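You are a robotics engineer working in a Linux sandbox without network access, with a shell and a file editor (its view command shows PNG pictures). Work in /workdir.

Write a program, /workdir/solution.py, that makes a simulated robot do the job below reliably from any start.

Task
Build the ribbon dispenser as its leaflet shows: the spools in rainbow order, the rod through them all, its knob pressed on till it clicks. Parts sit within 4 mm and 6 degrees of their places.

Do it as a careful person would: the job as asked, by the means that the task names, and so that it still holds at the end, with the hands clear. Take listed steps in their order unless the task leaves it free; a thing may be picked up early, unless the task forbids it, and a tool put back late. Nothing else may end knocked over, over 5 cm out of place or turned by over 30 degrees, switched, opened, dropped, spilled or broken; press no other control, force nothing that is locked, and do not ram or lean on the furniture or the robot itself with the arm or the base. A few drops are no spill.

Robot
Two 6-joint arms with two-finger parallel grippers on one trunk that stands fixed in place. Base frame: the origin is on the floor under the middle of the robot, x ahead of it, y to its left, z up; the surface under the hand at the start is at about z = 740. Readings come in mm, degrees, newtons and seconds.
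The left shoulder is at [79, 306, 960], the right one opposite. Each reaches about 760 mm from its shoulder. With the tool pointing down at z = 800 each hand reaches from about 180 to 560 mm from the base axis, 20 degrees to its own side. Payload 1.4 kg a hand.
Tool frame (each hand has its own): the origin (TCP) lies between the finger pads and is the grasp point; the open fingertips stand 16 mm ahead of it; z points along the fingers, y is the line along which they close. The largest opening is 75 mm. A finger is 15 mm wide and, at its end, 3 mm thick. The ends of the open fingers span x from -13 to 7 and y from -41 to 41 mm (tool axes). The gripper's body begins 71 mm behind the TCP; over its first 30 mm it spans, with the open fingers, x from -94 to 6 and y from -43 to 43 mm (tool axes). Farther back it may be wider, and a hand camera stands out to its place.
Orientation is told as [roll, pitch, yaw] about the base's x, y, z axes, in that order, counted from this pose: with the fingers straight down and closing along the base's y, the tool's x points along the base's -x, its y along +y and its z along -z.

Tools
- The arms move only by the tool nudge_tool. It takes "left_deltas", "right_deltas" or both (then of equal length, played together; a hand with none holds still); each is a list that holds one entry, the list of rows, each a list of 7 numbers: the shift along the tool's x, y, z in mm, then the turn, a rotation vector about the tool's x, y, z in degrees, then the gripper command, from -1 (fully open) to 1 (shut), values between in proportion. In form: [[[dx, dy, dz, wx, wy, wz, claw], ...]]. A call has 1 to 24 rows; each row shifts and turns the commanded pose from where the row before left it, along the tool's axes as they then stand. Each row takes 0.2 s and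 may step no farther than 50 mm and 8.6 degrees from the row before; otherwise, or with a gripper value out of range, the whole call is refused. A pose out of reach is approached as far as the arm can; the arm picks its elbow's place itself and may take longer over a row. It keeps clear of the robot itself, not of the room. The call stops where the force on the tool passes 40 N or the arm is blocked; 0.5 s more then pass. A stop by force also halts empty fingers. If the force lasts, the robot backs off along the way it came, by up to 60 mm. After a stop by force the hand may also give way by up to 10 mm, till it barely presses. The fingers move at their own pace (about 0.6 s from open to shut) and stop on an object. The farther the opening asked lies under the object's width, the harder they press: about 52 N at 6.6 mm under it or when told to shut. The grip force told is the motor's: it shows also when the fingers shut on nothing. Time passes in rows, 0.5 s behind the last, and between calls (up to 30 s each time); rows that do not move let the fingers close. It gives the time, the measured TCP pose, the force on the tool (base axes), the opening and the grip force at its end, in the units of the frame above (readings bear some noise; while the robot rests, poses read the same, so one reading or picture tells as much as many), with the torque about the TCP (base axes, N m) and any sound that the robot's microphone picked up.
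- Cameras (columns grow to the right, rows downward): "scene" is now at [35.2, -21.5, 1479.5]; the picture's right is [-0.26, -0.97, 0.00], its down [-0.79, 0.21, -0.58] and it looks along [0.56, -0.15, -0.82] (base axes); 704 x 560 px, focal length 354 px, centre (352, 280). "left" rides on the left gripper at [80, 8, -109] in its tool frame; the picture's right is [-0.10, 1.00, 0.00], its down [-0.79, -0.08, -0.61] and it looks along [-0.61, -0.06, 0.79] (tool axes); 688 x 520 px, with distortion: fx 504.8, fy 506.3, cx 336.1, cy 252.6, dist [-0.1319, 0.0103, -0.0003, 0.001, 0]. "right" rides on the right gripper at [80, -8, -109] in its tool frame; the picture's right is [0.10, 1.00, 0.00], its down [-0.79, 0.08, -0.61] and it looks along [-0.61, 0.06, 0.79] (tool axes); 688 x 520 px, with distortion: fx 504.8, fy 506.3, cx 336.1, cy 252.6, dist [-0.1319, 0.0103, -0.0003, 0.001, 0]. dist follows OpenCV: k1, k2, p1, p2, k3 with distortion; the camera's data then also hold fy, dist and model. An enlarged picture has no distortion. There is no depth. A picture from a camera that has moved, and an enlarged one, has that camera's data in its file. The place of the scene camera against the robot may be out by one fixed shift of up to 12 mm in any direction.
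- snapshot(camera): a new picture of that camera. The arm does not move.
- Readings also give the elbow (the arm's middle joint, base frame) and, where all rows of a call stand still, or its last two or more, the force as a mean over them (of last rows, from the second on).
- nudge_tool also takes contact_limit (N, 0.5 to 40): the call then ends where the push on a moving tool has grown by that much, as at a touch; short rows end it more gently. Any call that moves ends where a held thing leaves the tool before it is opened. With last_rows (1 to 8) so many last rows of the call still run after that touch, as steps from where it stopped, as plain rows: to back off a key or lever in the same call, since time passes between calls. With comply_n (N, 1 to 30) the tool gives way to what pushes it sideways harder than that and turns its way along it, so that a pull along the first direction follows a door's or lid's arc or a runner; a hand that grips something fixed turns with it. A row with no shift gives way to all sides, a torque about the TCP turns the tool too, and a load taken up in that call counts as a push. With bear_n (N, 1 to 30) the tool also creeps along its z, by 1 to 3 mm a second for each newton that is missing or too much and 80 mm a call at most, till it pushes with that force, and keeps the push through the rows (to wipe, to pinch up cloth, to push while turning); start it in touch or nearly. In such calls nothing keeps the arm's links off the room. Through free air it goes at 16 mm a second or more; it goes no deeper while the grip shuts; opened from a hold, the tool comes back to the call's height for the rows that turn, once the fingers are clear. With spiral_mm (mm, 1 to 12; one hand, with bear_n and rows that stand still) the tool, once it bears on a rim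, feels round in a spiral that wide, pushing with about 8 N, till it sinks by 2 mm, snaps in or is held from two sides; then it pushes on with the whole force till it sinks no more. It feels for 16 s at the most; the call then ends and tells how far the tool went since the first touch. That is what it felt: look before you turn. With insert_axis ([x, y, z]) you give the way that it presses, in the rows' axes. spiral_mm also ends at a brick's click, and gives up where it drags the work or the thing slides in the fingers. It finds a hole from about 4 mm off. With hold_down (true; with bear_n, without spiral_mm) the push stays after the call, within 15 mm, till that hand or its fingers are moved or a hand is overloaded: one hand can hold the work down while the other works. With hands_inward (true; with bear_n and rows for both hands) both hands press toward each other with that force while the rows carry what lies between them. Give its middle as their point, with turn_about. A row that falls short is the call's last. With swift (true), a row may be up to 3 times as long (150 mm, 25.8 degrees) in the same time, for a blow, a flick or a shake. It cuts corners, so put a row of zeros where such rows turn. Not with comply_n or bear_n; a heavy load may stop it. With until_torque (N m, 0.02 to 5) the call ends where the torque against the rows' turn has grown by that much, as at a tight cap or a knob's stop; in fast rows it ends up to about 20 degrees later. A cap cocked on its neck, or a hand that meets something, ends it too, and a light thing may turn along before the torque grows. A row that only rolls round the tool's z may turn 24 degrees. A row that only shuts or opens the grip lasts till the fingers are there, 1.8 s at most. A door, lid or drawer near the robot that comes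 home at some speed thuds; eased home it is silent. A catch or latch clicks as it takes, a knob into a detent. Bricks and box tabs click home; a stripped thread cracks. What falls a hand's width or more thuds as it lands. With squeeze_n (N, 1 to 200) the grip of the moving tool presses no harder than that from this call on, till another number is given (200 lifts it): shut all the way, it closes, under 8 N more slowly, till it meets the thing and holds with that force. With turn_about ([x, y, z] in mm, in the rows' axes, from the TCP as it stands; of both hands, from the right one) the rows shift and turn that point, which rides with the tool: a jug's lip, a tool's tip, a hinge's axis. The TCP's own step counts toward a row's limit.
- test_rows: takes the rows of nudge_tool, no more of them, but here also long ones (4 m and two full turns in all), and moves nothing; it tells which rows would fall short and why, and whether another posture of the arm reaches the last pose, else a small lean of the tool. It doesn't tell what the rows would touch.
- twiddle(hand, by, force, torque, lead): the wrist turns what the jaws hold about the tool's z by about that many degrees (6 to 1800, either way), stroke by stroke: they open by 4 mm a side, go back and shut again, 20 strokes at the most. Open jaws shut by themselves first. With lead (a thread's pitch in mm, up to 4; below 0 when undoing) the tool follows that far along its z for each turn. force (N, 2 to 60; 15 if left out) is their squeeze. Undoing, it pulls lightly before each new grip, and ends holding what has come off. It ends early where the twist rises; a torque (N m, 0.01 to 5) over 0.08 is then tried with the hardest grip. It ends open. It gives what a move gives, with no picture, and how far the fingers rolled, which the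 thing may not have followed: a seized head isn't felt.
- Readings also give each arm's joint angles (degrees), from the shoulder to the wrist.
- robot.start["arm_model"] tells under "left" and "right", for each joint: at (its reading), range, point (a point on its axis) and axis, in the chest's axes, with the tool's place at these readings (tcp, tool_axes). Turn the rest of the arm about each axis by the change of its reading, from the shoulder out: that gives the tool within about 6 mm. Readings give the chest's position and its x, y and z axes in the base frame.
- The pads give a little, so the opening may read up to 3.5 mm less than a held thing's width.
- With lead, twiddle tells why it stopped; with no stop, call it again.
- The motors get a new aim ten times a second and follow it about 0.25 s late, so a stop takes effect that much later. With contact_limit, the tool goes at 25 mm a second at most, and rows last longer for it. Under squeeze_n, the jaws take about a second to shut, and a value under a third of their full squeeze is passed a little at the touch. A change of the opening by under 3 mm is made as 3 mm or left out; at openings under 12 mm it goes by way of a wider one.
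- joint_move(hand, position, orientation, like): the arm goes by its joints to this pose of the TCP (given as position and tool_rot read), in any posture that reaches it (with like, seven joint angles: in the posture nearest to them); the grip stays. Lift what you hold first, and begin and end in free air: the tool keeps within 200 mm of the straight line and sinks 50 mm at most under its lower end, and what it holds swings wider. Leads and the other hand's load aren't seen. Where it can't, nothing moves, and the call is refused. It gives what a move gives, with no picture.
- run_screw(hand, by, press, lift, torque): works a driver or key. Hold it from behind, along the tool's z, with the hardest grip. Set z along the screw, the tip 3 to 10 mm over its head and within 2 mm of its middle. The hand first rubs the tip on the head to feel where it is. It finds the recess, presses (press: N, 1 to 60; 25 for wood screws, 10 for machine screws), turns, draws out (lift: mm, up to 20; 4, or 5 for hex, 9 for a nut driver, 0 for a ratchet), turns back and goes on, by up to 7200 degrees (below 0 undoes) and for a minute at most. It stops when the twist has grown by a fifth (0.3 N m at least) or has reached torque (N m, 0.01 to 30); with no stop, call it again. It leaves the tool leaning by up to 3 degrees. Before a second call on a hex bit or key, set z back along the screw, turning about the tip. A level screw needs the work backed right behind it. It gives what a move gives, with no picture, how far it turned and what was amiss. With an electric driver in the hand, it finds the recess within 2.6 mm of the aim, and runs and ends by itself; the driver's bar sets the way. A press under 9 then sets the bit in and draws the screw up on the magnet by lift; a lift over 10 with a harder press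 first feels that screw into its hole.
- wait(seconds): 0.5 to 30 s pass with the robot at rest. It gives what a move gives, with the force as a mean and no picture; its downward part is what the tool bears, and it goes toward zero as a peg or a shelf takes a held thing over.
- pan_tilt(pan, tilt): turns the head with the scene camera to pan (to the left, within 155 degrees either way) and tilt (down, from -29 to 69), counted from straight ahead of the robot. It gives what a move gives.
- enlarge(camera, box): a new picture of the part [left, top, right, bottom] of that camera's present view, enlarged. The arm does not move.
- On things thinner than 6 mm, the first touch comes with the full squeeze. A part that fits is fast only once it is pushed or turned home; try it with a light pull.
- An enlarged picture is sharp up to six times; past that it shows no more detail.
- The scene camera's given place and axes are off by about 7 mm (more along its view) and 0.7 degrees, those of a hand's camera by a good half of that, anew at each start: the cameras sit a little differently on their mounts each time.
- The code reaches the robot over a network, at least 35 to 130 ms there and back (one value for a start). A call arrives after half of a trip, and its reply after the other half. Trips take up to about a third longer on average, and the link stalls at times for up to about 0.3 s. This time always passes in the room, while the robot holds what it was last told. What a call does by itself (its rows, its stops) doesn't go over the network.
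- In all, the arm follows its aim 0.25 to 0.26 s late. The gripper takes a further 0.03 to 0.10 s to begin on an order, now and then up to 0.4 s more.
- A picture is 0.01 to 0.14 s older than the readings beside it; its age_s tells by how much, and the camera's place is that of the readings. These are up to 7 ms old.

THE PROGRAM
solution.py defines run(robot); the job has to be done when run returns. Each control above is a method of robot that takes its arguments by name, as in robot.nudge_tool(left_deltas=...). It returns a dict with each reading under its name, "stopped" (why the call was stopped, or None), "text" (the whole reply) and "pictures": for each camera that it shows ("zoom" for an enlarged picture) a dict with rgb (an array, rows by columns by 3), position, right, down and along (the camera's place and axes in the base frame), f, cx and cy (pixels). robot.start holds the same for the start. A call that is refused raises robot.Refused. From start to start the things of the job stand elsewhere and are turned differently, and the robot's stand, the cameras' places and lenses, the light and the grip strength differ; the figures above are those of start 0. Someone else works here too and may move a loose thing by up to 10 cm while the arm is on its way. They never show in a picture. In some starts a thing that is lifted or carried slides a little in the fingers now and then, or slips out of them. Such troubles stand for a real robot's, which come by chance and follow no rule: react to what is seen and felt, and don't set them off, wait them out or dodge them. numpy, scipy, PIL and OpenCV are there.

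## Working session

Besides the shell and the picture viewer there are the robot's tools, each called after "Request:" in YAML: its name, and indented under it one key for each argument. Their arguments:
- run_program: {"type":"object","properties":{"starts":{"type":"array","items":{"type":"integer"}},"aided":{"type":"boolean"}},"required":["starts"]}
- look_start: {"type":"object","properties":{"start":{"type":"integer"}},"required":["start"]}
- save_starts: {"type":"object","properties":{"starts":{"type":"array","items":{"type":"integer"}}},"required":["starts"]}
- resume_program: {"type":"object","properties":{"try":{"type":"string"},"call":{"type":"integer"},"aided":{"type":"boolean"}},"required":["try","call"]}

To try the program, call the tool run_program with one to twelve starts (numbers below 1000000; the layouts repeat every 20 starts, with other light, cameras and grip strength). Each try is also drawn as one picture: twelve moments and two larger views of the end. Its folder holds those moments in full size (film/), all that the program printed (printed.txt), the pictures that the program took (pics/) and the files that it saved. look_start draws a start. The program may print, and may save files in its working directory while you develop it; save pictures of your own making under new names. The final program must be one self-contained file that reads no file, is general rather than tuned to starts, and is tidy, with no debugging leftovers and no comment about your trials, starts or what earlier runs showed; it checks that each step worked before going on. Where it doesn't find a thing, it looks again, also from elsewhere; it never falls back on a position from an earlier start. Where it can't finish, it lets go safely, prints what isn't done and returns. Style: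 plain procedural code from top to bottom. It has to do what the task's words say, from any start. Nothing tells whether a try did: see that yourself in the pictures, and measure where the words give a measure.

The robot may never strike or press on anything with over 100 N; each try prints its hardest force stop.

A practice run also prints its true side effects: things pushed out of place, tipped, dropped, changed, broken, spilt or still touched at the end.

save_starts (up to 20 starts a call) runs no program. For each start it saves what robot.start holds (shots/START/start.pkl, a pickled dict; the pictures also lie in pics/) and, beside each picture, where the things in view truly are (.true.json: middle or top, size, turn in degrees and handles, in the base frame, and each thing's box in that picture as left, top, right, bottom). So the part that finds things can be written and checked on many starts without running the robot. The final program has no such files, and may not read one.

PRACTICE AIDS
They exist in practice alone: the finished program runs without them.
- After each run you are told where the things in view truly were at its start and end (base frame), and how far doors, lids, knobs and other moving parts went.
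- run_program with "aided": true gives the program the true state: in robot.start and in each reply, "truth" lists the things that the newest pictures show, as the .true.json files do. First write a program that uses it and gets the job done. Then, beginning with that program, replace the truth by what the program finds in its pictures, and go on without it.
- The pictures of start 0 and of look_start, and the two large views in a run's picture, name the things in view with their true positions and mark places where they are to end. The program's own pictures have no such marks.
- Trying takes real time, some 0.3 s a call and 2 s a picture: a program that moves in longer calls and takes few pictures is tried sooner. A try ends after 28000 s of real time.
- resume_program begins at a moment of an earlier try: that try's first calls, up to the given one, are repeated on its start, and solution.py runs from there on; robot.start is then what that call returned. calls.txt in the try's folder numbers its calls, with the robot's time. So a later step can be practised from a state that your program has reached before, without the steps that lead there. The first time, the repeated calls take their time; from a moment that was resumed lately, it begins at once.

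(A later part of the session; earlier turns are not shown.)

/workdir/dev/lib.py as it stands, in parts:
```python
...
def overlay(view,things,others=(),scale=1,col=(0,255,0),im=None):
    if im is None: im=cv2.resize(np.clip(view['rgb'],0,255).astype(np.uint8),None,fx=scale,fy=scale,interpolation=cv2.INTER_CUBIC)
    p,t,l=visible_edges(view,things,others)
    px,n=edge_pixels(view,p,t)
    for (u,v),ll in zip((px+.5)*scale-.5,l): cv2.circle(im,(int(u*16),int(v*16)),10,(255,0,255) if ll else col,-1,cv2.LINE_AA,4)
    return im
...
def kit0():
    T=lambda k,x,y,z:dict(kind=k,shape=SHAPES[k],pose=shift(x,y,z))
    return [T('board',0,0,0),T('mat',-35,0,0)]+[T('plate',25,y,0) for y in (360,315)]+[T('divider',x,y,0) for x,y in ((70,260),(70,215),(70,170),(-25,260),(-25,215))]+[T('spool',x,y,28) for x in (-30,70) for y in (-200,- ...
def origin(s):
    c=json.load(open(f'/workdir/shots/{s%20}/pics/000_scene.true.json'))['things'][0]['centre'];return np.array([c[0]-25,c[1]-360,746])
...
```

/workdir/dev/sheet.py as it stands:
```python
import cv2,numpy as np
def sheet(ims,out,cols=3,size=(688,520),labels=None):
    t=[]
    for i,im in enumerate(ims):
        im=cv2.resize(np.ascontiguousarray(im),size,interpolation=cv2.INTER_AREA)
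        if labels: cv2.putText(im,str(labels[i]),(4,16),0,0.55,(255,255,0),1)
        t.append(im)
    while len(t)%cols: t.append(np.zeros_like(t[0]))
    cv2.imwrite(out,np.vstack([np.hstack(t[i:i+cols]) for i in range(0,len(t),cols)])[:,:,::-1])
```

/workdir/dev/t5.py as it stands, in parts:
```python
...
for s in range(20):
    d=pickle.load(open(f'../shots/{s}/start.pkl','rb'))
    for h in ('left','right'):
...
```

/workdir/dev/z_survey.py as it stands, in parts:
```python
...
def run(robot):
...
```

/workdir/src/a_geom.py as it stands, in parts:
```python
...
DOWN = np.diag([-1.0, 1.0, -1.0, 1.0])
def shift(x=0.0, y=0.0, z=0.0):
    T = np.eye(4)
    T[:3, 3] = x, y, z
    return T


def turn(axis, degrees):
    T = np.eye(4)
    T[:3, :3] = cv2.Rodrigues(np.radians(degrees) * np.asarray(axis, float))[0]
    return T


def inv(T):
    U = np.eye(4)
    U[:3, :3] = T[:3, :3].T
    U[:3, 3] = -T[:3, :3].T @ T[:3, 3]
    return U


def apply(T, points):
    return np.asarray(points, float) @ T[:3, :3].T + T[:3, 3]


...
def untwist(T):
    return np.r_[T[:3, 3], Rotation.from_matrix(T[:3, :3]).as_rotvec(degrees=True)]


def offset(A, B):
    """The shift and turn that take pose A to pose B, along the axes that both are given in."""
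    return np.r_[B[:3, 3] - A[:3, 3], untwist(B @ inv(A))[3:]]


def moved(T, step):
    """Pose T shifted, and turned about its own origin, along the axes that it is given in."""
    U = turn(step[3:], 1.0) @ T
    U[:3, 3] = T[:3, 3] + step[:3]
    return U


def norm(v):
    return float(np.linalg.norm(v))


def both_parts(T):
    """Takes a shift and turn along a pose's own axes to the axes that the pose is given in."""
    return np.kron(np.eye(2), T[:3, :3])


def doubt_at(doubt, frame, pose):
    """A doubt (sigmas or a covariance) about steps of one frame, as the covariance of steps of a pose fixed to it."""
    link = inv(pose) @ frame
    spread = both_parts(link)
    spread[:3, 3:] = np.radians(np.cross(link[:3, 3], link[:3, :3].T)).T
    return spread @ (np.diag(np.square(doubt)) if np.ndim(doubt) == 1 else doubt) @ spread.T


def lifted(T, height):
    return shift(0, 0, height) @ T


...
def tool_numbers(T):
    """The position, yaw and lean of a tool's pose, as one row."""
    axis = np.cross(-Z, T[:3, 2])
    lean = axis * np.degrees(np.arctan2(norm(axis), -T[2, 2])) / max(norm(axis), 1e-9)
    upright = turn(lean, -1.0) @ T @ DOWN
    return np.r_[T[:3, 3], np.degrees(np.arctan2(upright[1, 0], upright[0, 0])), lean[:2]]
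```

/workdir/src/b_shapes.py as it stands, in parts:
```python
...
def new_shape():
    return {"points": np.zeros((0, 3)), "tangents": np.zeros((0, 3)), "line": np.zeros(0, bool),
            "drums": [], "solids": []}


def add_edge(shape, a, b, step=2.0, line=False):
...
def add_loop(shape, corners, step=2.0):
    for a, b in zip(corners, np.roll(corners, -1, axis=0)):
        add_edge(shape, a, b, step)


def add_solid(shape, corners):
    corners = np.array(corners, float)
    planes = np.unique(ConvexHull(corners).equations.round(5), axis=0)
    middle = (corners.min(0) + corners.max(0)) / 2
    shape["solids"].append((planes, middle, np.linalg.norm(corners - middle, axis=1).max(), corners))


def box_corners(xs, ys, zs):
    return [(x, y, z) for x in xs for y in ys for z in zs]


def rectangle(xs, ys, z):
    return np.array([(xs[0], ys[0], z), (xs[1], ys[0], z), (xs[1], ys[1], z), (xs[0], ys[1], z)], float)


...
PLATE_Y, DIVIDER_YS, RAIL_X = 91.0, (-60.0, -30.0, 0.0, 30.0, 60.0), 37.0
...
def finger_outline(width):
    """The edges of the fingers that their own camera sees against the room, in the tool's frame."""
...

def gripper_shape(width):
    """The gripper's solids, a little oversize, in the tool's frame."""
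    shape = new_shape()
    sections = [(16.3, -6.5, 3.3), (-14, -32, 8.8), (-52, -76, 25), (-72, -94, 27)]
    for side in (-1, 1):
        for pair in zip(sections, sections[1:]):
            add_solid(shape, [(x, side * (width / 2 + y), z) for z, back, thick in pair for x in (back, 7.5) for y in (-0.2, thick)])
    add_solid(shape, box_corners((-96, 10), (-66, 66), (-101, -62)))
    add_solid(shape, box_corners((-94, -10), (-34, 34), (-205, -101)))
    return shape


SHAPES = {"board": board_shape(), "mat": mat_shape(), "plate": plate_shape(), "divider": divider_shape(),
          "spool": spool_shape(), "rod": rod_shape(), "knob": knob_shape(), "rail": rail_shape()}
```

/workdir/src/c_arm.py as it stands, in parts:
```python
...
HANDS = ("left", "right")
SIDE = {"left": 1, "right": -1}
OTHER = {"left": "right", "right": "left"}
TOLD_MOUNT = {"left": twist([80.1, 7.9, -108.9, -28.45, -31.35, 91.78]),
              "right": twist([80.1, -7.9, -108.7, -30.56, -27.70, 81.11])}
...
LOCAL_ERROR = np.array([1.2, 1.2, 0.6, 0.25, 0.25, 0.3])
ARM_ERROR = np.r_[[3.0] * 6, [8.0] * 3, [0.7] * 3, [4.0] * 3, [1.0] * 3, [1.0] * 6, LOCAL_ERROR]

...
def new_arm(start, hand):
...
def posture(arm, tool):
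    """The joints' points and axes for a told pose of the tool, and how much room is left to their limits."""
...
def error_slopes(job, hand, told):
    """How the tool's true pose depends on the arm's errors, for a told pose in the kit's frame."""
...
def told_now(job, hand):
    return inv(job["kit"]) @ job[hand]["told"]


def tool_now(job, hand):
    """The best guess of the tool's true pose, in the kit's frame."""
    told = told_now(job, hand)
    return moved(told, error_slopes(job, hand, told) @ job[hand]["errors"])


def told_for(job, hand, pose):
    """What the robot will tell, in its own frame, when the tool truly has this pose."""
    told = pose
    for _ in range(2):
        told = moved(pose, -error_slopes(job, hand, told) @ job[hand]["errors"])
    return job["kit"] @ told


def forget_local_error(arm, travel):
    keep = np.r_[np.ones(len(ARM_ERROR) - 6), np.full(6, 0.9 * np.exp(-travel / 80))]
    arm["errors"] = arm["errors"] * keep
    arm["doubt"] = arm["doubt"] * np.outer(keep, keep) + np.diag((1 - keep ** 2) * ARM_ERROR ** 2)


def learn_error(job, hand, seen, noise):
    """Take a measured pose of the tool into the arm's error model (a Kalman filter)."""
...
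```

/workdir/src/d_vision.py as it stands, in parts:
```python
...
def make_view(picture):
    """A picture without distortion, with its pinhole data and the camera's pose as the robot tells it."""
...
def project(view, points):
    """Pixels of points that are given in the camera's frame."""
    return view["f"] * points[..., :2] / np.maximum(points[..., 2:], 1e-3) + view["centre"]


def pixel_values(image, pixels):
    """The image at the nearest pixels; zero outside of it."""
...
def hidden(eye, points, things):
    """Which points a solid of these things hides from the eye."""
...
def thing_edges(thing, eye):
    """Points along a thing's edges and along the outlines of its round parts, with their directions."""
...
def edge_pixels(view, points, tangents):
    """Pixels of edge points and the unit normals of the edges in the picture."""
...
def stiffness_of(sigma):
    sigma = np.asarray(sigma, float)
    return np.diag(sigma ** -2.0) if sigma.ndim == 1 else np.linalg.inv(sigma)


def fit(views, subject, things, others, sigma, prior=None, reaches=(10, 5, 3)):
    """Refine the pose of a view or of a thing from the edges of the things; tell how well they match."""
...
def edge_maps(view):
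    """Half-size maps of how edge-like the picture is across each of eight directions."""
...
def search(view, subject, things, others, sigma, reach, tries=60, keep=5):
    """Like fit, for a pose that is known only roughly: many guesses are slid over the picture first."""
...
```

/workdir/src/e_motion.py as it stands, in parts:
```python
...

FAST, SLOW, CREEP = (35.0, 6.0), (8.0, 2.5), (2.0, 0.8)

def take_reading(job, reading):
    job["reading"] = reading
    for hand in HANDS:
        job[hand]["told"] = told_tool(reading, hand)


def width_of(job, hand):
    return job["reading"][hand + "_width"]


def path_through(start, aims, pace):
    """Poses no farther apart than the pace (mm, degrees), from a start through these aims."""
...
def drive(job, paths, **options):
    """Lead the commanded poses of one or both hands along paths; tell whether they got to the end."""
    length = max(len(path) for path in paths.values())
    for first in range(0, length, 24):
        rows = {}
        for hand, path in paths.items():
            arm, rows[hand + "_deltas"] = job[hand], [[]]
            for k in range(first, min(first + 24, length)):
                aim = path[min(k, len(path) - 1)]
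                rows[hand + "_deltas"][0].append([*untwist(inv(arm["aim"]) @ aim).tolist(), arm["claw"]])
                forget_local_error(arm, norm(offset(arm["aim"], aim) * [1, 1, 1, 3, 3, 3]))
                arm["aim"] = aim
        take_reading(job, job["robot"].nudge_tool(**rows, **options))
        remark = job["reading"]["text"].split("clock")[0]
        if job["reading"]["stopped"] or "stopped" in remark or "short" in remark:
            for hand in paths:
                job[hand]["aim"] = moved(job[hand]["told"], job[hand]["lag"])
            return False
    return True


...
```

```bash
cd /workdir; cat > src/f_look.py <<'EOF'


# ---------------------------------------------------------------- looking

# Tints as log(red / green) and log(green / blue), less those of the mat.
TINTS = {"board": (0.27, 0.18), "wood": (0.26, 0.28), "white": (0.13, 0.07), "teal": (-0.31, 0.0), "red": (0.78, 0.0),
         "orange": (0.5, 0.52), "yellow": (0.21, 0.68), "green": (-0.28, 0.42), "blue": (-0.25, -0.35), "purple": (0.34, -0.53)}
FIXED = [{"kind": "board", "shape": SHAPES["board"], "pose": np.eye(4)}, {"kind": "mat", "shape": SHAPES["mat"], "pose": shift(-35)}]


def tint_image(view):
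    tone = cv2.GaussianBlur(view["tone"], (0, 0), 1.0)
    return tone[..., :2] - tone[..., 1:]


def pixels_of(view, points):
    return project(view, apply(inv(view["pose"]), points))


def on_level(view, pixels, height):
    """The points at this height that lie behind the pixels."""
    rays = np.c_[(np.asarray(pixels) - view["centre"]) / view["f"], np.ones(len(pixels))] @ view["pose"][:3, :3].T
    return view["pose"][:3, 3] + rays * (height - view["pose"][2, 3]) / rays[:, 2:]


def colour_mask(view, colour):
    """Where the picture has this colour, in light or in shade."""
    if "tint" not in view:
        tint = tint_image(view)
        pixels = pixels_of(view, np.mgrid[-190:120:7.0, -385:385:7.0, 0:1].reshape(3, -1).T)
        seen = pixel_values(tint, pixels[pixel_values(view["valid"], pixels) > 0])
        seen = seen[np.abs(seen - (-0.04, 0.07)).max(1) < 0.09]
        view["tint"] = tint - (np.median(seen, axis=0) if len(seen) > 20 else (-0.04, 0.07))
    wanted = np.array(TINTS[colour])
    share = np.clip(view["tint"] @ wanted / (wanted @ wanted), 0.7, 1.3)
    return (np.linalg.norm(view["tint"] - share[..., None] * wanted, axis=2) < 0.035 + 0.12 * norm(wanted)).astype(np.uint8) * view["valid"]


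def largest_patch(mask):
    count, labels, stats, _ = cv2.connectedComponentsWithStats(mask)
    return np.argwhere(labels == 1 + stats[1:, cv2.CC_STAT_AREA].argmax())[:, ::-1] if count > 1 else np.zeros((0, 2))


def find_kit(view):
    """The kit's frame in the robot's, from a scene picture: the wooden board on the green mat."""
    tint = tint_image(view)
    grey = view["tone"].mean(2)
    tint = tint - np.median(tint[grey > np.median(grey)], axis=0)
    mat = largest_patch(cv2.morphologyEx(((tint[..., 0] < -0.045) & (tint[..., 1] > -0.04)).astype(np.uint8), cv2.MORPH_OPEN, np.ones((3, 3))))
    if len(mat) < 500:
        return None
    inside = cv2.fillConvexPoly(np.zeros_like(view["valid"]), cv2.convexHull(mat.astype(np.int32)), 1)
    view["tint"] = tint - np.median(tint[mat[:, 1], mat[:, 0]], axis=0)
    board = largest_patch(cv2.morphologyEx(colour_mask(view, "board") * inside, cv2.MORPH_CLOSE, np.ones((5, 5))))
    if len(board) < 100:
        return None
    _, (length, width), yaw = cv2.minAreaRect(on_level(view, mat, 745)[:, :2].astype(np.float32))
    yaw = (yaw + 90 * (length > width) + 90) % 180 - 90
    view["pose"] = inv(shift(*on_level(view, board, 760).mean(0)[:2], 745) @ turn(Z, yaw)) @ view["told"]
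    if search(view, view, FIXED, [], [10, 10, 12, 1.5, 1.5, 2], 24, 40, 4)["match"] < 0.35:
        return None
    kit = view["told"] @ inv(view["pose"])
    return shift(*kit[:3, 3]) @ turn(Z, untwist(kit)[5])


def standing(job):
    """The parts that stand somewhere, as far as is known, with the board and the mat."""
    return [*FIXED, *(part for part in job["parts"] if not any(part is job[hand]["held"] for hand in HANDS))]


def scene_view(job):
    """The mat and its surroundings, pieced together from two enlarged scene pictures."""
    whole = job["scene"]
    corners = pixels_of(whole, box_corners((-300, 190), (-490, 490), (0, 60)))
    (left, top), (right, bottom) = (np.clip(c, 0, whole["valid"].shape[::-1]).astype(int).tolist() for c in (corners.min(0), corners.max(0)))
    f = 1100.0
    centre = (whole["centre"] + 0.5 - (left, top)) * f / whole["f"]
    size = (np.array([right - left, bottom - top]) * f / whole["f"]).astype(int).tolist()
    rgb = np.zeros((size[1], size[0], 3), np.uint8)
    for box in ([left, top, (left + right) // 2 + 3, bottom], [(left + right) // 2 - 3, top, right, bottom]):
        part = job["robot"].enlarge(camera="scene", box=box)["pictures"]["zoom"]
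        scale = f / part["f"]
        corner = centre - 0.5 - scale * (np.array([part["cx"], part["cy"]]) - 0.5)
        cv2.warpAffine(part["rgb"], np.c_[scale * np.eye(2), corner], size, rgb, cv2.INTER_LINEAR, cv2.BORDER_TRANSPARENT)
    view = make_view(dict(part, rgb=rgb, f=f, cx=centre[0], cy=centre[1]))
    view["pose"] = whole["pose"]
    search(view, view, FIXED, job["parts"], [4, 4, 4, 0.4, 0.4, 0.4], 16, 20, 3)
    return view


def calibrate_mount(job, hand):
    """Where the hand's camera truly sits, from how it sees the open fingers."""
    view = make_view(job["robot"].snapshot(camera=hand)["pictures"][hand])
    view["pose"] = TOLD_MOUNT[hand]
    fingers = {"shape": finger_outline(width_of(job, hand)), "pose": np.eye(4)}
    if search(view, view, [fingers], [], [3, 3, 5, 0.3, 0.3, 0.3], 40, 20, 3)["match"] < 0.7:
        return False
    job[hand]["mount"] = view["pose"]
    return True


def hand_things(job, hand):
    """A gripper and what it holds, in the kit's frame."""
    arm, tool = job[hand], tool_now(job, hand)
    things = [{"shape": gripper_shape(width_of(job, hand)), "pose": tool}]
    if arm["held"] is not None:
        arm["held"]["pose"] = tool @ arm["grasp"]
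        things.append(arm["held"])
    return things


def hand_view(job, hand):
    """A picture of a hand's camera, placed by what it shows of the kit. This also corrects the arm's error model."""
    arm = job[hand]
    view = make_view(job["robot"].snapshot(camera=hand)["pictures"][hand])
    arm["told"] = view["told"] @ inv(TOLD_MOUNT[hand])
    tool, slopes = tool_now(job, hand), error_slopes(job, hand, told_now(job, hand))
    view["pose"] = prior = tool @ arm["mount"]
    view["riders"] = [dict(thing, pose=inv(prior) @ thing["pose"]) for thing in hand_things(job, hand)]
    doubt = doubt_at(slopes @ arm["doubt"] @ slopes.T, shift(*tool[:3, 3]), prior)
    things, others = standing(job), hand_things(job, OTHER[hand])
    spread = np.sqrt(np.trace(doubt[3:, 3:]))
    result = fit([view], view, things, others, 2 * doubt, prior, (16, 10, 5, 3))
    if spread > 1.5 or result["match"] < 0.6:
        view["pose"] = prior
        result = search(view, view, things, others, doubt + np.diag([4, 4, 4, 0.3, 0.3, 0.3]), 30 + 15 * spread, 40, 5)
    view["match"] = result["match"] if result["count"] > 40 else 0.0
    if view["match"] > 0.5:
        result = fit([view], view, FIXED, things[2:] + others, [1, 1, 1, 0.3, 0.3, 0.3], None, (3, 3))
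        noise = np.linalg.inv(result["information"] / 4 + stiffness_of([1, 1, 1, 0.3, 0.3, 0.3])) + np.diag([0.01] * 3 + [0.001] * 3)
        learn_error(job, hand, view["pose"] @ inv(arm["mount"]), doubt_at(noise, view["pose"], shift(*tool[:3, 3])))
    view["pose"], view["riders"] = tool_now(job, hand) @ arm["mount"], view["riders"][:1]
    return view
EOF
cat > src/g_find.py <<'EOF'


# ---------------------------------------------------------------- finding the parts

RAINBOW = ("red", "orange", "yellow", "green", "blue", "purple")
PARTS = [*(("spool", colour, 1) for colour in RAINBOW), ("plate", "wood", 2), ("divider", "white", 5),
         ("rod", "wood", 1), ("rail", "teal", 2), ("knob", "teal", 1)]
MIDDLES = {"plate": 42 * Z, "divider": 37 * Z, "rail": 10 * Z, "spool": 0 * Z, "rod": 0 * Z, "knob": 0 * Z}

# The ways that a part can rest on the mat: the height of its middle, and how it is turned.
RESTS = {"plate": [(42, X, 0), (3, X, 90)], "divider": [(37, X, 0), (2, X, 90)], "spool": [(28, X, 0), (11, X, 90)],
         "rod": [(16, X, 0), (8.7, X, -2)], "knob": [(12, X, 0), (11.5, X, 90), (11.5, X, -90)],
         "rail": [(10, Y, 0), (3, Y, 90), (10, Y, 180)]}


def middle_of(part):
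    return apply(part["pose"], MIDDLES[part["kind"]])


def resting_doubt(part, mm, degrees):
    return doubt_at([mm, mm, 0.4, 0.7, 0.7, degrees], shift(*middle_of(part)[:2], 0), part["pose"])


def inner_points(part, eye):
    points = thing_edges(part, eye)[0]
    return middle_of(part) + 0.8 * (points[::len(points) // 40 + 1] - middle_of(part))


def coverage(view, part, mask, others):
    """How much of what should be seen of a part has its colour."""
    points = inner_points(part, view["pose"][:3, 3])
    pixels = pixels_of(view, points)
    riders = [dict(thing, pose=view["pose"] @ thing["pose"]) for thing in view["riders"]]
    seen = (pixel_values(view["valid"], pixels) > 0) & ~hidden(view["pose"][:3, 3], points, [*riders, *others])
    return float(pixel_values(mask, pixels[seen]).sum() / max(seen.sum(), 8))


def guess_poses(view, kind, mask):
    """Resting poses of a part that lay it on its colour and on edges, with their scores, the best first."""
    grid, eye, guesses = np.mgrid[-330:220:3.0, -520:520:3.0, 0:1].reshape(3, -1).T, view["pose"][:3, 3], []
    near = cv2.dilate(mask, np.ones((9, 9), np.uint8))
    for height, axis, angle in RESTS[kind]:
        spots = grid[pixel_values(near, pixels_of(view, grid + height * Z)) > 0]
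        rest = shift(0, 0, height) @ turn(axis, angle) @ shift(*-MIDDLES[kind])
        for yaw in np.arange(0, 360, 3 if kind in ("rod", "rail") else 10) if len(spots) else ():
            part = {"kind": kind, "shape": SHAPES[kind], "pose": turn(Z, yaw) @ rest}
            inner, here = inner_points(part, eye - spots.mean(0)), spots
            for stride in (5, 1):
                covered = pixel_values(mask, pixels_of(view, here[:, None] + inner[::stride])).mean(1)
                keep = np.argsort(-covered)[:min(1500 if stride > 1 else 300, np.count_nonzero(covered > 0.4))]
                here, covered = here[keep], covered[keep]
            if len(here):
                points, tangents, _ = (a[::len(a) // 80 + 1] for a in thing_edges(part, eye - here.mean(0)))
                pixels, normals = edge_pixels(view, (here[:, None] + points).reshape(-1, 3), np.tile(tangents, (len(here), 1)))
                maps = edge_maps(view)
                u, v = (np.clip(np.rint(pixels[:, k] / 2), 0, maps.shape[2 - k] - 1).astype(int) for k in (0, 1))
                edges = maps[np.rint(np.arctan2(normals[:, 1], normals[:, 0]) * 8 / np.pi).astype(int) % 8, v, u]
                scores = edges.reshape(len(here), -1).mean(1) * np.minimum(covered, 0.8)
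                guesses += [(scores[k], shift(*here[k]) @ part["pose"]) for k in np.argsort(-scores)[:25]]
    return sorted(guesses, key=lambda guess: -guess[0])


def find_part(view, kind, colour, others):
    """The best match of a part that is none of the others, or None."""
    mask = colour_mask(view, colour)
    free = mask.copy()
    for thing in others:
        for *_, corners in thing["shape"]["solids"]:
            local = apply(inv(view["pose"]) @ thing["pose"], corners)
            if local[:, 2].min() > 20 and thing.get("kind") != "board":
                cv2.fillConvexPoly(free, cv2.convexHull(project(view, local).astype(np.int32)), 0)
    tried, found = [], []
    for _, pose in guess_poses(view, kind, free):
        if len(tried) < 6 and all(norm(offset(pose, other) / [8, 8, 3, 15, 15, 15]) > 1 for other in tried):
            tried.append(pose)
            part = {"kind": kind, "colour": colour, "shape": SHAPES[kind], "pose": pose, "goal": None}
            result = fit([view], part, [part], others, resting_doubt(part, 5, 8), None, (10, 6, 4, 3))
            if result["count"] > 20:
                found.append((result["match"] * min(coverage(view, part, mask, others) / 0.7, 1), part))
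    quality, part = max(found, key=lambda pair: pair[0], default=(0, None))
    return dict(part, quality=quality) if quality > 0.5 else None


def missing_parts(job):
    have = [(part["kind"], part["colour"]) for part in job["parts"]]
    return [(kind, colour) for kind, colour, count in PARTS for _ in range(count - have.count((kind, colour)))]


def find_missing(job, view):
    hands = hand_things(job, "left") + hand_things(job, "right")
    for kind, colour in missing_parts(job):
        part = find_part(view, kind, colour, standing(job) + hands)
        if part:
            job["parts"].append(part)
EOF
cat > dev/t11.py <<'EOF'
from lib import *
class Fake:
    def __init__(s,L): s.L=L;s.k=0
    def enlarge(s,camera,box): s.k+=1;return {'pictures':{'zoom':s.L['zoom'][s.k-1]}}
ims=[]
for s in (18,4,10,6,1):
    L=pickle.load(open(f'../runs/008_start{s}/data.pkl','rb'));t=time.time()
    job={"robot":Fake(L),"kit":np.eye(4),"parts":[],**{h:new_arm(L['start'],h) for h in HANDS}};take_reading(job,L['r'])
    job['scene']=make_view(L['full']);job['kit']=find_kit(job['scene']);print(s,untwist(job['kit'])-np.r_[origin(s),0,0,0],time.time()-t,L['zoom'][0]['rgb'].shape)
    v=scene_view(job);find_missing(job,v);print(time.time()-t,missing_parts(job))
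    for p in job['parts']:
        e=min((norm(middle_of(p)-middle_of(q)) for q in kit0() if q['kind']==p['kind']))
        print(f"{p['colour']} {p['kind']} q{p['quality']:.2f} e{e:.1f} {untwist(p['pose'])[3:].round()}",end='; ')
    print();ims.append(overlay(v,standing(job)))
sheet(ims[:2],'/tmp/a.png',1,(1300,560))
EOF
cd dev; python3 t11.py
```

```text
18 [ 10.16   1.24 -13.74   0.     0.     0.11] 0.9644184112548828 (560, 704, 3)
22.89117169380188 [('divider', 'white'), ('divider', 'white'), ('divider', 'white'), ('divider', 'white'), ('divider', 'white'), ('rail', 'teal'), ('rail', 'teal')]
red spool q0.81 e0.2 [   0.    0. -180.]; orange spool q0.76 e0.3 [0. 0. 0.]; yellow spool q0.78 e0.3 [  -0.    1. -180.]; green spool q0.78 e0.2 [-0. -0. -0.]; blue spool q0.79 e0.2 [   0.    0. -180.]; purple spool q0.76 e0.2 [-0.  0.  0.]; wood plate q0.84 e0.2 [-0. -0. -0.]; wood plate q0.83 e0.3 [   0.    0. -180.]; wood rod q0.77 e0.2 [-0.  0. -0.]; teal knob q0.69 e0.1 [1. 0. 1.]; 
4 [ -5.16   5.06 -13.95   0.     0.     0.43] 0.6350905895233154 (560, 704, 3)
20.759194135665894 [('divider', 'white'), ('divider', 'white'), ('divider', 'white'), ('divider', 'white')]
red spool q0.75 e0.5 [  0.   1. 180.]; orange spool q0.74 e0.4 [  -0.    1. -180.]; yellow spool q0.75 e0.4 [  -0.    1. -180.]; green spool q0.80 e0.5 [-0.  0. -0.]; blue spool q0.73 e0.3 [   0.    0. -180.]; purple spool q0.80 e0.5 [  0.   0. 180.]; wood plate q0.83 e0.5 [ 0. -0. -0.]; wood plate q0.80 e0.7 [ 0. -1.  0.]; white divider q0.53 e205.4 [ 70. -69. -69.]; wood rod q0.51 e24.7 [-2.  0. -1.]; teal rail q0.74 e0.5 [ -2.   0. 180.]; teal rail q0.73 e0.6 [ -2.   0. 180.]; teal knob q0.79 e0.2 [ 0.  0. -1.]; 
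10 [0.78 3.58 4.84 0.   0.   0.27] 0.6353082656860352 (560, 704, 3)
22.45362162590027 [('divider', 'white'), ('divider', 'white'), ('divider', 'white'), ('divider', 'white'), ('divider', 'white')]
red spool q0.81 e0.4 [-0. -0.  0.]; orange spool q0.81 e0.4 [   0.    0. -180.]; yellow spool q0.79 e0.2 [   0.    0. -179.]; green spool q0.83 e0.4 [  0.  -0. 180.]; blue spool q0.79 e0.3 [   0.    0. -180.]; purple spool q0.81 e0.3 [-0.  0. -0.]; wood plate q0.88 e0.4 [ 0. -0. -0.]; wood plate q0.83 e0.4 [ 0. -0.  0.]; wood rod q0.73 e0.2 [-0. -0. -0.]; teal rail q0.80 e0.3 [-0. -1. -0.]; teal rail q0.78 e0.4 [ -2.   0. 180.]; teal knob q0.80 e0.4 [1. 0. 1.]; 
6 [13.1   0.2  -3.69  0.    0.   -0.16] 0.8049068450927734 (560, 704, 3)
21.16114568710327 [('divider', 'white'), ('divider', 'white'), ('divider', 'white')]
red spool q0.78 e0.3 [  -0.    0. -180.]; orange spool q0.74 e0.2 [0. 0. 0.]; yellow spool q0.78 e0.2 [ 0. -0.  0.]; green spool q0.75 e0.5 [-0. -0. -0.]; blue spool q0.72 e0.1 [ 0. -0.  0.]; purple spool q0.77 e0.3 [  -0.   -0. -180.]; wood plate q0.88 e0.4 [-0. -0. -0.]; wood plate q0.88 e0.4 [-0. -0.  0.]; white divider q0.52 e122.6 [  2.   1. -83.]; white divider q0.53 e150.9 [91. -0. -1.]; wood rod q0.70 e0.3 [ 1. -0.  0.]; teal rail q0.80 e0.4 [ -1.   0. 180.]; teal rail q0.78 e0.4 [-0. -1. -0.]; teal knob q0.72 e0.3 [ 1.  0. -0.]; 
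1 [  7.37  25.32 -13.03   0.     0.     0.23] 0.8093757629394531 (560, 704, 3)
24.576436519622803 [('divider', 'white'), ('divider', 'white')]
red spool q0.76 e0.2 [   0.   -0. -180.]; orange spool q0.76 e0.1 [ 0. -0. -0.]; yellow spool q0.80 e0.3 [0. 0. 0.]; green spool q0.80 e0.2 [  -0.   -0. -180.]; blue spool q0.75 e0.3 [  -0.    0. -180.]; purple spool q0.76 e0.3 [-0. -0. -0.]; wood plate q0.89 e0.4 [ 0. -0.  0.]; wood plate q0.85 e0.1 [-0. -0. -0.]; white divider q0.50 e293.0 [-2.  0. -5.]; white divider q0.64 e304.5 [ -0.   0. -11.]; white divider q0.72 e181.5 [  -0.    1. -179.]; wood rod q0.74 e7.7 [-2.  0. -1.]; teal rail q0.90 e45.2 [   1.   -0. -178.]; teal rail q0.50 e6.4 [  4.   4. 179.]; teal knob q0.76 e0.4 [ 1.  0. -0.]; 
```

```bash
cd /workdir; python3 - <<'EOF'
p='src/g_find.py';s=open(p).read()
a=s.index('def guess_poses');b=s.index('def missing_parts')
s=s[:a]+'''def guess_poses(view, kind, rest, mask):
    """A few different poses, resting in this way, that lay a part best on its colour and on edges."""
    height, axis, angle = rest
    spots = np.mgrid[-330:220:3.0, -520:520:3.0, 0:1].reshape(3, -1).T
    spots = spots[pixel_values(cv2.dilate(mask, np.ones((9, 9), np.uint8)), pixels_of(view, spots + height * Z)) > 0]
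    eye, maps, guesses, poses = view["pose"][:3, 3], edge_maps(view), [], []
    for yaw in np.arange(0, 360 if kind in ("rod", "knob") else 180, 3 if kind in ("rod", "rail") else 8) if len(spots) else ():
        part = new_part(kind, None, shift(0, 0, height) @ turn(Z, yaw) @ turn(axis, angle) @ shift(*-MIDDLES[kind]))
        inner, here = inner_points(part, eye - spots.mean(0)), spots
        for stride, most in ((5, 1500), (1, 400)):
            covered = pixel_values(mask, pixels_of(view, here[:, None] + inner[::stride])).mean(1)
            keep = np.argsort(-covered)[:min(most, np.count_nonzero(covered > 0.35))]
            here, covered = here[keep], covered[keep]
        if len(here):
            points, tangents, _ = (a[::len(a) // 80 + 1] for a in thing_edges(part, eye - here.mean(0)))
            pixels, normals = edge_pixels(view, (here[:, None] + points).reshape(-1, 3), np.tile(tangents, (len(here), 1)))
            u, v = (np.clip(np.rint(pixels[:, k] / 2), 0, maps.shape[2 - k] - 1).astype(int) for k in (0, 1))
            edges = maps[np.rint(np.arctan2(normals[:, 1], normals[:, 0]) * 8 / np.pi).astype(int) % 8, v, u]
            scores = edges.reshape(len(here), -1).mean(1) * np.minimum(covered, 0.8)
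            guesses += [(scores[k], shift(*here[k]) @ part["pose"]) for k in np.argsort(-scores)[:20]]
    for _, pose in sorted(guesses, key=lambda guess: -guess[0]):
        if len(poses) < 5 and all(norm(offset(pose, other) / [7, 7, 7, 15, 15, 15]) > 1 for other in poses):
            poses.append(pose)
    return poses


def quality(view, part, result, others):
    """How well a fitted part agrees with the picture's edges and colours, from 0 to 1."""
    covered = coverage(view, part, colour_mask(view, part["colour"]), others)
    return result["match"] * min(covered / 0.7, 1) * min(result["count"] / 25, 1)


def find_part(view, kind, colour, others):
    """The best match of a part that is none of the others, or None."""
    free = colour_mask(view, colour).copy()
    for thing in others:
        for *_, corners in thing["shape"]["solids"]:
            local = apply(inv(view["pose"]) @ thing["pose"], corners)
            if local[:, 2].min() > 20 and thing.get("kind") != "board":
                cv2.fillConvexPoly(free, cv2.convexHull(project(view, local).astype(np.int32)), 0)
    if colour == "white":
        behind = on_level(view, np.argwhere(free)[:, ::-1], 0)
        free[free > 0] = (np.abs(behind[:, :2] - (-35, 0)) < (160, 390)).all(1)
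    found = [new_part(kind, colour, pose) for rest in RESTS[kind] for pose in guess_poses(view, kind, rest, free)]
    for part in found:
        result = fit([view], part, [part], others, resting_doubt(part, 5, 8), None, (10, 6, 4, 3))
        part["quality"] = quality(view, part, result, others)
    best = max(found, key=lambda part: part["quality"], default=None)
    return best if best and best["quality"] > 0.55 else None


'''+s[b:]
s=s.replace('''def middle_of(''','''def new_part(kind, colour, pose):
    return {"kind": kind, "colour": colour, "shape": SHAPES[kind], "pose": pose, "goal": None}


def middle_of(''')
open(p,'w').write(s)
p='src/f_look.py';s=open(p).read()
s=s.replace('''    wanted = np.array(TINTS[colour])
    share = np.clip(view["tint"] @ wanted / (wanted @ wanted), 0.7, 1.3)
    return (np.linalg.norm(view["tint"] - share[..., None] * wanted, axis=2) < 0.035 + 0.12 * norm(wanted)).astype(np.uint8) * view["valid"]
''','''    if colour not in view:
        wanted = np.array(TINTS[colour], np.float32)
        share = np.clip(view["tint"] @ wanted / (wanted @ wanted), 0.7, 1.3)
        view[colour] = view["valid"] * (np.linalg.norm(view["tint"] - share[..., None] * wanted, axis=2) < 0.035 + 0.12 * norm(wanted))
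    return view[colour]
''')
open(p,'w').write(s)
p='src/c_arm.py';s=open(p).read()
s=s.replace('[8.0] * 3, [0.7] * 3','[14.0] * 3, [0.7] * 3')
open(p,'w').write(s)
EOF
cd dev; sed -i "s/ {untwist(p\['pose'\])\[3:\].round()}//" t11.py; python3 t11.py
```

```text
18 [ 10.16   1.24 -13.74   0.     0.     0.11] 0.9353969097137451 (560, 704, 3)
13.546874046325684 [('rail', 'teal'), ('rail', 'teal')]
red spool q0.81 e0.2; orange spool q0.76 e0.3; yellow spool q0.78 e0.2; green spool q0.78 e0.2; blue spool q0.79 e0.2; purple spool q0.76 e0.2; wood plate q0.84 e0.2; wood plate q0.83 e0.3; white divider q0.85 e0.8; white divider q0.83 e2.0; white divider q0.82 e0.6; white divider q0.80 e0.9; white divider q0.58 e4.0; wood rod q0.77 e0.2; teal knob q0.69 e0.1; 
4 [ -5.16   5.06 -13.95   0.     0.     0.43] 0.635706901550293 (560, 704, 3)
19.591949462890625 [('rod', 'wood')]
red spool q0.75 e0.5; orange spool q0.74 e0.4; yellow spool q0.75 e0.4; green spool q0.80 e0.6; blue spool q0.73 e0.3; purple spool q0.80 e0.5; wood plate q0.83 e0.5; wood plate q0.80 e0.7; white divider q0.80 e1.0; white divider q0.81 e1.6; white divider q0.80 e0.7; white divider q0.79 e1.6; white divider q0.74 e1.2; teal rail q0.74 e0.5; teal rail q0.73 e0.6; teal knob q0.79 e0.2; 
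10 [0.78 3.58 4.84 0.   0.   0.27] 0.6551601886749268 (560, 704, 3)
12.696154356002808 []
red spool q0.81 e0.4; orange spool q0.81 e0.4; yellow spool q0.79 e0.2; green spool q0.82 e0.4; blue spool q0.79 e0.3; purple spool q0.81 e0.3; wood plate q0.88 e0.4; wood plate q0.84 e0.4; white divider q0.86 e0.7; white divider q0.84 e1.2; white divider q0.82 e2.1; white divider q0.57 e11.5; white divider q0.66 e2.1; wood rod q0.73 e0.2; teal rail q0.80 e0.3; teal rail q0.78 e0.4; teal knob q0.80 e0.4; 
6 [13.1   0.2  -3.69  0.    0.   -0.16] 0.6565766334533691 (560, 704, 3)
12.601227045059204 []
red spool q0.78 e0.3; orange spool q0.74 e0.2; yellow spool q0.78 e0.2; green spool q0.75 e0.4; blue spool q0.72 e0.1; purple spool q0.77 e0.3; wood plate q0.88 e0.4; wood plate q0.88 e0.4; white divider q0.86 e0.2; white divider q0.83 e0.3; white divider q0.82 e0.5; white divider q0.84 e0.4; white divider q0.80 e0.4; wood rod q0.70 e0.3; teal rail q0.80 e0.4; teal rail q0.78 e0.4; teal knob q0.72 e0.3; 
1 [  7.37  25.32 -13.03   0.     0.     0.23] 0.9117507934570312 (560, 704, 3)
14.389195919036865 [('rail', 'teal')]
red spool q0.76 e0.2; orange spool q0.76 e0.1; yellow spool q0.80 e0.3; green spool q0.80 e0.2; blue spool q0.75 e0.3; purple spool q0.76 e0.3; wood plate q0.89 e0.4; wood plate q0.85 e0.1; white divider q0.85 e0.6; white divider q0.84 e0.6; white divider q0.82 e0.3; white divider q0.79 e0.1; white divider q0.78 e0.4; wood rod q0.74 e7.7; teal rail q0.90 e45.2; teal knob q0.76 e0.4; 
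```

```bash
cd /workdir; python3 - <<'EOF'
p='src/g_find.py';s=open(p).read()
s=s.replace('''    points = thing_edges(part, eye)[0]
    return middle_of(part) + 0.8 * (points[::len(points) // 40 + 1] - middle_of(part))
''','''    points = apply(inv(part["pose"]), thing_edges(part, eye)[0])
    points = points[::len(points) // 40 + 1]
    return apply(part["pose"], points - np.clip(points - MIDDLES[part["kind"]], -2, 2))
''')
open(p,'w').write(s)

p='src/b_shapes.py';s=open(p).read()
a=s.index('def gripper_shape');b=s.index('SHAPES =')
s=s[:a]+'''@lru_cache(maxsize=None)
def gripper_shape(width):
    """The gripper with its wrist and camera, a little oversize, in the tool's frame."""
    shape = new_shape()
    sections = [(16, -5.5, 3), (-14, -31, 8.3), (-52, -76, 24.5), (-72, -94, 27)]
    for side in (-1, 1):
        for pair in zip(sections, sections[1:]):
            corners = [(x, side * (width / 2 + y), z) for z, back, thick in pair for x in (back, 7.2) for y in (0, thick)]
            add_solid(shape, corners)
            for a, b in zip(corners[:4], corners[4:]):
                add_edge(shape, a, b, 2.5)
    for spans in (((-96, 10), (-66, 66), (-101, -62)), ((-94, -10), (-34, 34), (-205, -101))):
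        add_solid(shape, box_corners(*spans))
    for spans in (((-96, 10), (-66, 66), (-101, -62)), ((-94, -10), (-34, 34), (-205, -101)), ((62, 102), (-26, 26), (-132, -92))):
        for z in spans[2]:
            add_loop(shape, rectangle(*spans[:2], z), 8.0)
    shape["points"] = np.vstack([shape["points"], *(solid[3] for solid in shape["solids"])])
    return shape


'''+s[b:]
open(p,'w').write(s)
p='src/a_geom.py';s=open(p).read()
s='from functools import lru_cache\n\n'+s
open(p,'w').write(s)

p='src/e_motion.py';s=open(p).read()
s=s.replace('''                forget_local_error(arm, norm(offset(arm["aim"], aim) * [1, 1, 1, 3, 3, 3]))
''','')
s=s.replace('''    length = max(len(path) for path in paths.values())
''','''    length = max(len(path) for path in paths.values())
    for hand, path in paths.items():
        forget_local_error(job[hand], norm(offset(job[hand]["aim"], path[-1]) * [1, 1, 1, 3, 3, 3]))
''')
s+='''

def glide(job, hand, aims, pace=SLOW, **options):
    return drive(job, {hand: path_through(job[hand]["aim"], aims, pace)}, **options)


def run_in(job, hand, aim, away):
    """Come to an aim with each joint turning the same way as every time, so that their friction repeats."""
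    by_joint = both_parts(job["kit"]) @ error_slopes(job, hand, inv(job["kit"]) @ aim)[:, :6]
    wag = -np.sign(by_joint[:3, 0] @ by_joint[:3, 4])
    away = both_parts(job["kit"]) @ np.r_[away, 0, 0, 0]
    arm = job[hand]
    first = moved(aim, away + by_joint @ [0.9, 0, 0, 0, 0.9 * wag, 0.9])
    arrived = drive(job, {hand: path_through(arm["aim"], [first], BRISK) + [first] + path_through(first, [moved(aim, away / 2), aim], (4.0, 1.0))})
    arm["lag"] = np.clip(offset(arm["told"], arm["aim"]), -20, 20)
    return arrived
'''
s=s.replace('FAST, SLOW, CREEP = (35.0, 6.0), (8.0, 2.5), (2.0, 0.8)','FAST, BRISK, SLOW, CREEP = (35.0, 6.0), (15.0, 4.0), (6.0, 2.0), (1.2, 0.6)')
open(p,'w').write(s)

p='src/f_look.py';s=open(p).read()
s=s.replace('gripper_shape(width_of(job, hand))','gripper_shape(round(width_of(job, hand)))')
s=s.replace('''def hand_view(job, hand):
    """A picture of a hand's camera, placed by what it shows of the kit. This also corrects the arm's error model."""
    arm = job[hand]
    view = make_view(job["robot"].snapshot(camera=hand)["pictures"][hand])
''','''def hand_picture(job, hand, spot):
    """A new picture of a hand's camera; enlarged round a spot, if one is given."""
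    if spot is None:
        return job["robot"].snapshot(camera=hand)["pictures"][hand]
    whole = job["robot"].start["pictures"][hand]
    local = apply(inv(tool_now(job, hand) @ job[hand]["mount"]), spot)
    size = np.array(whole["rgb"].shape[1::-1])
    half = size * min(0.5, 170 * whole["f"] / max(local[2], 100) / size[0])
    middle = np.clip(whole["f"] * local[:2] / max(local[2], 100) + (whole["cx"], whole["cy"]), half, size - half)
    return job["robot"].enlarge(camera=hand, box=np.r_[middle - half, middle + half].astype(int).tolist())["pictures"]["zoom"]


def hand_view(job, hand, spot=None):
    """A picture of a hand's camera, placed by what it shows of the kit. This also corrects the arm's error model."""
    arm = job[hand]
    view = make_view(hand_picture(job, hand, spot))
''')
s=s.replace('30 + 15 * spread, 40, 5)','(30 + 15 * spread) * view["f"] / 500, 40, 5)')
s=s.replace('''view["pose"], view["riders"] = tool_now(job, hand) @ arm["mount"], view["riders"][:1]''','''view["pose"], view["riders"] = tool_now(job, hand) @ arm["mount"], []''')
open(p,'w').write(s)
p='src/g_find.py';s=open(p).read()
s=s.replace('''    riders = [dict(thing, pose=view["pose"] @ thing["pose"]) for thing in view["riders"]]
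''','').replace('[*riders, *others]','others')
open(p,'w').write(s)
EOF
cat > src/h_plan.py <<'EOF'


# ---------------------------------------------------------------- choosing grasps

GRIP_WIDTH = {"plate": 6, "divider": 4, "spool": 55, "rod": 24, "knob": 24, "rail": 6}
CLEAR_HEIGHT = 108.0
LEAFLET_X = 160.0


def gap_to(points, thing):
    """How far the nearest of these points is from a thing; below zero if it is inside."""
    local, gap = apply(inv(thing["pose"]), points), 50.0
    for planes, middle, radius, _ in thing["shape"]["solids"]:
        near = local[np.sum((local - middle) ** 2, axis=1) < (radius + 15) ** 2]
        if len(near):
            gap = min(gap, (near @ planes[:, :3].T + planes[:, 3]).max(1).min())
    return gap


def clearance(tool, width, things):
    """The least gap between a gripper and the things, the table and the leaflet."""
    gripper = {"shape": gripper_shape(round(width)), "pose": tool}
    points = apply(tool, gripper["shape"]["points"])
    things = [thing for thing in things if thing["shape"]["solids"] and norm(thing["pose"][:2, 3] - tool[:2, 3]) < 260]
    gaps = [points[:, 2].min(), LEAFLET_X - points[:, 0].max(), *(gap_to(points, thing) for thing in things)]
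    return min(gaps + [gap_to(apply(thing["pose"], thing["shape"]["points"]), gripper) for thing in things])


def room_at(job, hand, tool):
    return posture(job[hand], told_for(job, hand, tool))["room"]


def grasps_for(kind):
    """Poses of the tool in a part's own frame, each with how little it is liked."""
    grasps = []
    for pitch in range(0, 61, 5) if kind in ("plate", "divider") else ():
        lean = turn(Y, -pitch)
        if kind == "plate":
            grasps += [(shift(x, 0, 76) @ lean @ DOWN, abs(pitch - 10) / 15 - x / 30) for x in (0, -20)]
        else:
            grasps.append((shift(0, 0, 46) @ lean @ shift(0, 0, 21) @ DOWN, abs(pitch - 10) / 15))
    for tilt in range(0, 51, 5) if kind == "spool" else ():
        grasps += [(turn(X, tilt) @ shift(0, y, back) @ turn(Z, 90) @ DOWN, abs(y) / 4 + (back - 8) / 6)
                   for y in (-2, 0, 2) for back in (8, 11)]
    for tilt in range(20, 56, 5) if kind == "rod" else ():
        grasps.append((shift(0, -104, 0) @ turn(X, tilt) @ shift(0, 0, 8) @ turn(Z, 90) @ DOWN, abs(tilt - 40) / 15))
    for tilt in range(30, 56, 5) if kind == "knob" else ():
        grasps.append((shift(0, 2, 0) @ turn(X, -tilt) @ shift(0, 0, 9) @ turn(Z, -90) @ DOWN, abs(tilt - 45) / 15))
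    for tilt in range(-10, 41, 10) if kind == "rail" else ():
        grasps.append((shift(0, 0, 26) @ turn(X, tilt) @ turn(Z, 90) @ DOWN, abs(tilt) / 15))
    return grasps


def likenesses(kind, pose):
    """Poses in which a part looks the same as in this one, each with how little it is liked."""
    if kind in ("plate", "divider", "rail"):
        return [(pose, 0.0), (pose @ turn(Z, 180), 0.0)]
    upright = pose @ turn(Y, np.degrees(np.arctan2(pose[2, 0], pose[2, 2])))
    rolled = [(upright @ turn(Y, roll), abs(roll) / 15) for roll in range(-40, 41, 5)]
    return rolled + [(pose @ turn(Z, 180), cost) for pose, cost in rolled if kind == "spool"]


def carry_lift(kind, pose):
    """How far a part in this pose has to be lifted to pass over everything."""
    corners = np.vstack([solid[3] for solid in SHAPES[kind]["solids"]])
    return CLEAR_HEIGHT - apply(pose, corners)[:, 2].min()


def best_likeness(job, hand, kind, pose, grasp, width, things):
    """The cost of reaching a part in this pose with this grasp, and the likeness of the pose that is best for it."""
    best, lift = (np.inf, None), carry_lift(kind, pose)
    for like, cost in sorted(likenesses(kind, pose), key=lambda pair: pair[1]):
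        tool = like @ grasp
        if cost < best[0] and tool[2, 2] < -0.4:
            room = min(room_at(job, hand, tool), room_at(job, hand, lifted(tool, lift)) + 4)
            if room > 5:
                gap = clearance(tool, width, things)
                cost += max(0, 14 - room) / 3 + max(0, 3 - gap) + 3 * max(0, -gap)
                best = min(best, (cost if gap > -2 else np.inf, like), key=lambda pair: pair[0])
    return best


def plan_carry(job, hand, part, start, goal):
    """The best grasp for taking a part from one pose to another with this hand, or None."""
    kind, plans = part["kind"], []
    things = [thing for thing in standing(job) if thing is not part]
    for grasp, cost in sorted(grasps_for(kind), key=lambda pair: pair[1]):
        plan = {"hand": hand, "grasp": grasp, "cost": cost}
        for name, pose, spare in (("goal", goal, 5), ("start", start, 14)):
            if plan["cost"] < min([other["cost"] for other in plans], default=np.inf):
                cost, plan[name] = best_likeness(job, hand, kind, pose, grasp, GRIP_WIDTH[kind] + spare, things)
                plan["cost"] += cost
        if plan["cost"] < min([other["cost"] for other in plans], default=np.inf):
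            plans.append(plan)
    return plans[-1] if plans else None


def watch_pose(job, hand):
    """A pose of the idle hand, well off to its side, from which its camera sees the board."""
    options = []
    for round_by in range(10, 51, 5):
        for roll in range(-40, 41, 20):
            sight = turn(Z, -SIDE[hand] * (90 - round_by)) @ turn(Y, 35)
            pose = shift(0, 0, 60) @ sight @ shift(-510) @ turn(X, roll) @ turn(Y, -68) @ DOWN @ shift(*-job[hand]["mount"][:3, 3])
            joints = posture(job[hand], told_for(job, hand, pose))
            out = norm((joints["points"][5] - joints["points"][0])[:2])
            options.append((min(joints["room"], 12) + min(out, 260) / 10 - abs(roll) / 20 - abs(round_by - 35) / 10, pose))
    return max(options, key=lambda pair: pair[0])[1]
EOF
cat > dev/t12.py <<'EOF'
from lib import *
for s in (18,4,10,6,1,11,0):
    S0=pickle.load(open(f'../shots/{s}/start.pkl','rb'))
    job={"kit":shift(*origin(s)),"parts":kit0()[2:],**{h:new_arm(S0,h) for h in HANDS}};take_reading(job,S0)
    print('start',s,origin(s),[(tool_numbers(job['kit']@watch_pose(job,h)).round(),round(room_at(job,h,watch_pose(job,h)))) for h in HANDS])
    P=job['parts']
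    seq=[(P[1],shift(0,-91,8)),(P[0],shift(0,91,8))]+[(P[k],shift(0,y,8)) for k,y in zip((6,5,4,3,2),DIVIDER_YS)]+[(P[k],shift(0,75-30*i,48)) for i,k in enumerate((8,10,9,12,7,11))]+[(P[13],shift(0,-3,48)),(P[16],shift(0,106,48)),(P[14],shift(37,0,72)),(P[15],shift(-37,0,72))]
    t=time.time()
    for p,g in seq:
        o=[]
        for h in HANDS:
            pl=plan_carry(job,h,p,p['pose'],g)
            if pl: o.append(f"{h[0]} {pl['cost']:.1f} {tool_numbers(pl['start']@pl['grasp'])[3:].round().astype(int).tolist()}{tool_numbers(pl['goal']@pl['grasp'])[3:].round().astype(int).tolist()}".replace(', ',','))
        print(p['kind'][:3],o,end='; ');p['pose']=g
    print(round(time.time()-t))
EOF
cd dev; python3 t12.py
```

```text
Still running in the background as job /tmp/bash_jobs.1000/e70429f746d6 (pid 1925).
```

```bash
cat /tmp/bash_jobs.1000/e70429f746d6/stdout /tmp/bash_jobs.1000/e70429f746d6/stderr; kill -- -$(cat /tmp/bash_jobs.1000/e70429f746d6/pid); cd /workdir/dev; cat > t13.py <<'EOF'
from lib import *
import cProfile,pstats
s=0
S0=pickle.load(open(f'../shots/{s}/start.pkl','rb'))
job={"kit":shift(*origin(s)),"parts":kit0()[2:],**{h:new_arm(S0,h) for h in HANDS}};take_reading(job,S0)
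P=job['parts']
cProfile.run("plan_carry(job,'left',P[1],P[1]['pose'],shift(0,91,8));plan_carry(job,'right',P[8],P[8]['pose'],shift(0,75,48))",'/tmp/p');pstats.Stats('/tmp/p').sort_stats('cumtime').print_stats(14)
EOF
timeout 100 python3 t13.py | cut -c1-150; nproc; env | grep -i thread
```

```text
Sat Dec 26 01:11:00 2026    /tmp/p

         63131 function calls in 0.110 seconds

   Ordered by: cumulative time
   List reduced from 188 to 14 due to restriction <14>

   ncalls  tottime  percall  cumtime  percall filename:lineno(function)
        1    0.000    0.000    0.110    0.110 {built-in method builtins.exec}
        1    0.000    0.000    0.110    0.110 <string>:1(<module>)
        2    0.000    0.000    0.110    0.055 /workdir/src/h_plan.py:83(plan_carry)
        6    0.000    0.000    0.105    0.017 /workdir/src/h_plan.py:69(best_likeness)
       16    0.000    0.000    0.053    0.003 /workdir/src/h_plan.py:29(room_at)
        4    0.000    0.000    0.049    0.012 /workdir/src/h_plan.py:20(clearance)
       48    0.012    0.000    0.041    0.001 /workdir/src/c_arm.py:33(posture)
       16    0.000    0.000    0.040    0.002 /workdir/src/c_arm.py:77(told_for)
       32    0.001    0.000    0.039    0.001 /workdir/src/c_arm.py:56(error_slopes)
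        4    0.001    0.000    0.037    0.009 /workdir/src/b_shapes.py:167(gripper_shape)
      192    0.004    0.000    0.021    0.000 /workdir/src/b_shapes.py:10(add_edge)
       32    0.006    0.000    0.013    0.000 /workdir/src/b_shapes.py:24(add_solid)
       24    0.000    0.000    0.011    0.000 /workdir/src/b_shapes.py:19(add_loop)


2
```

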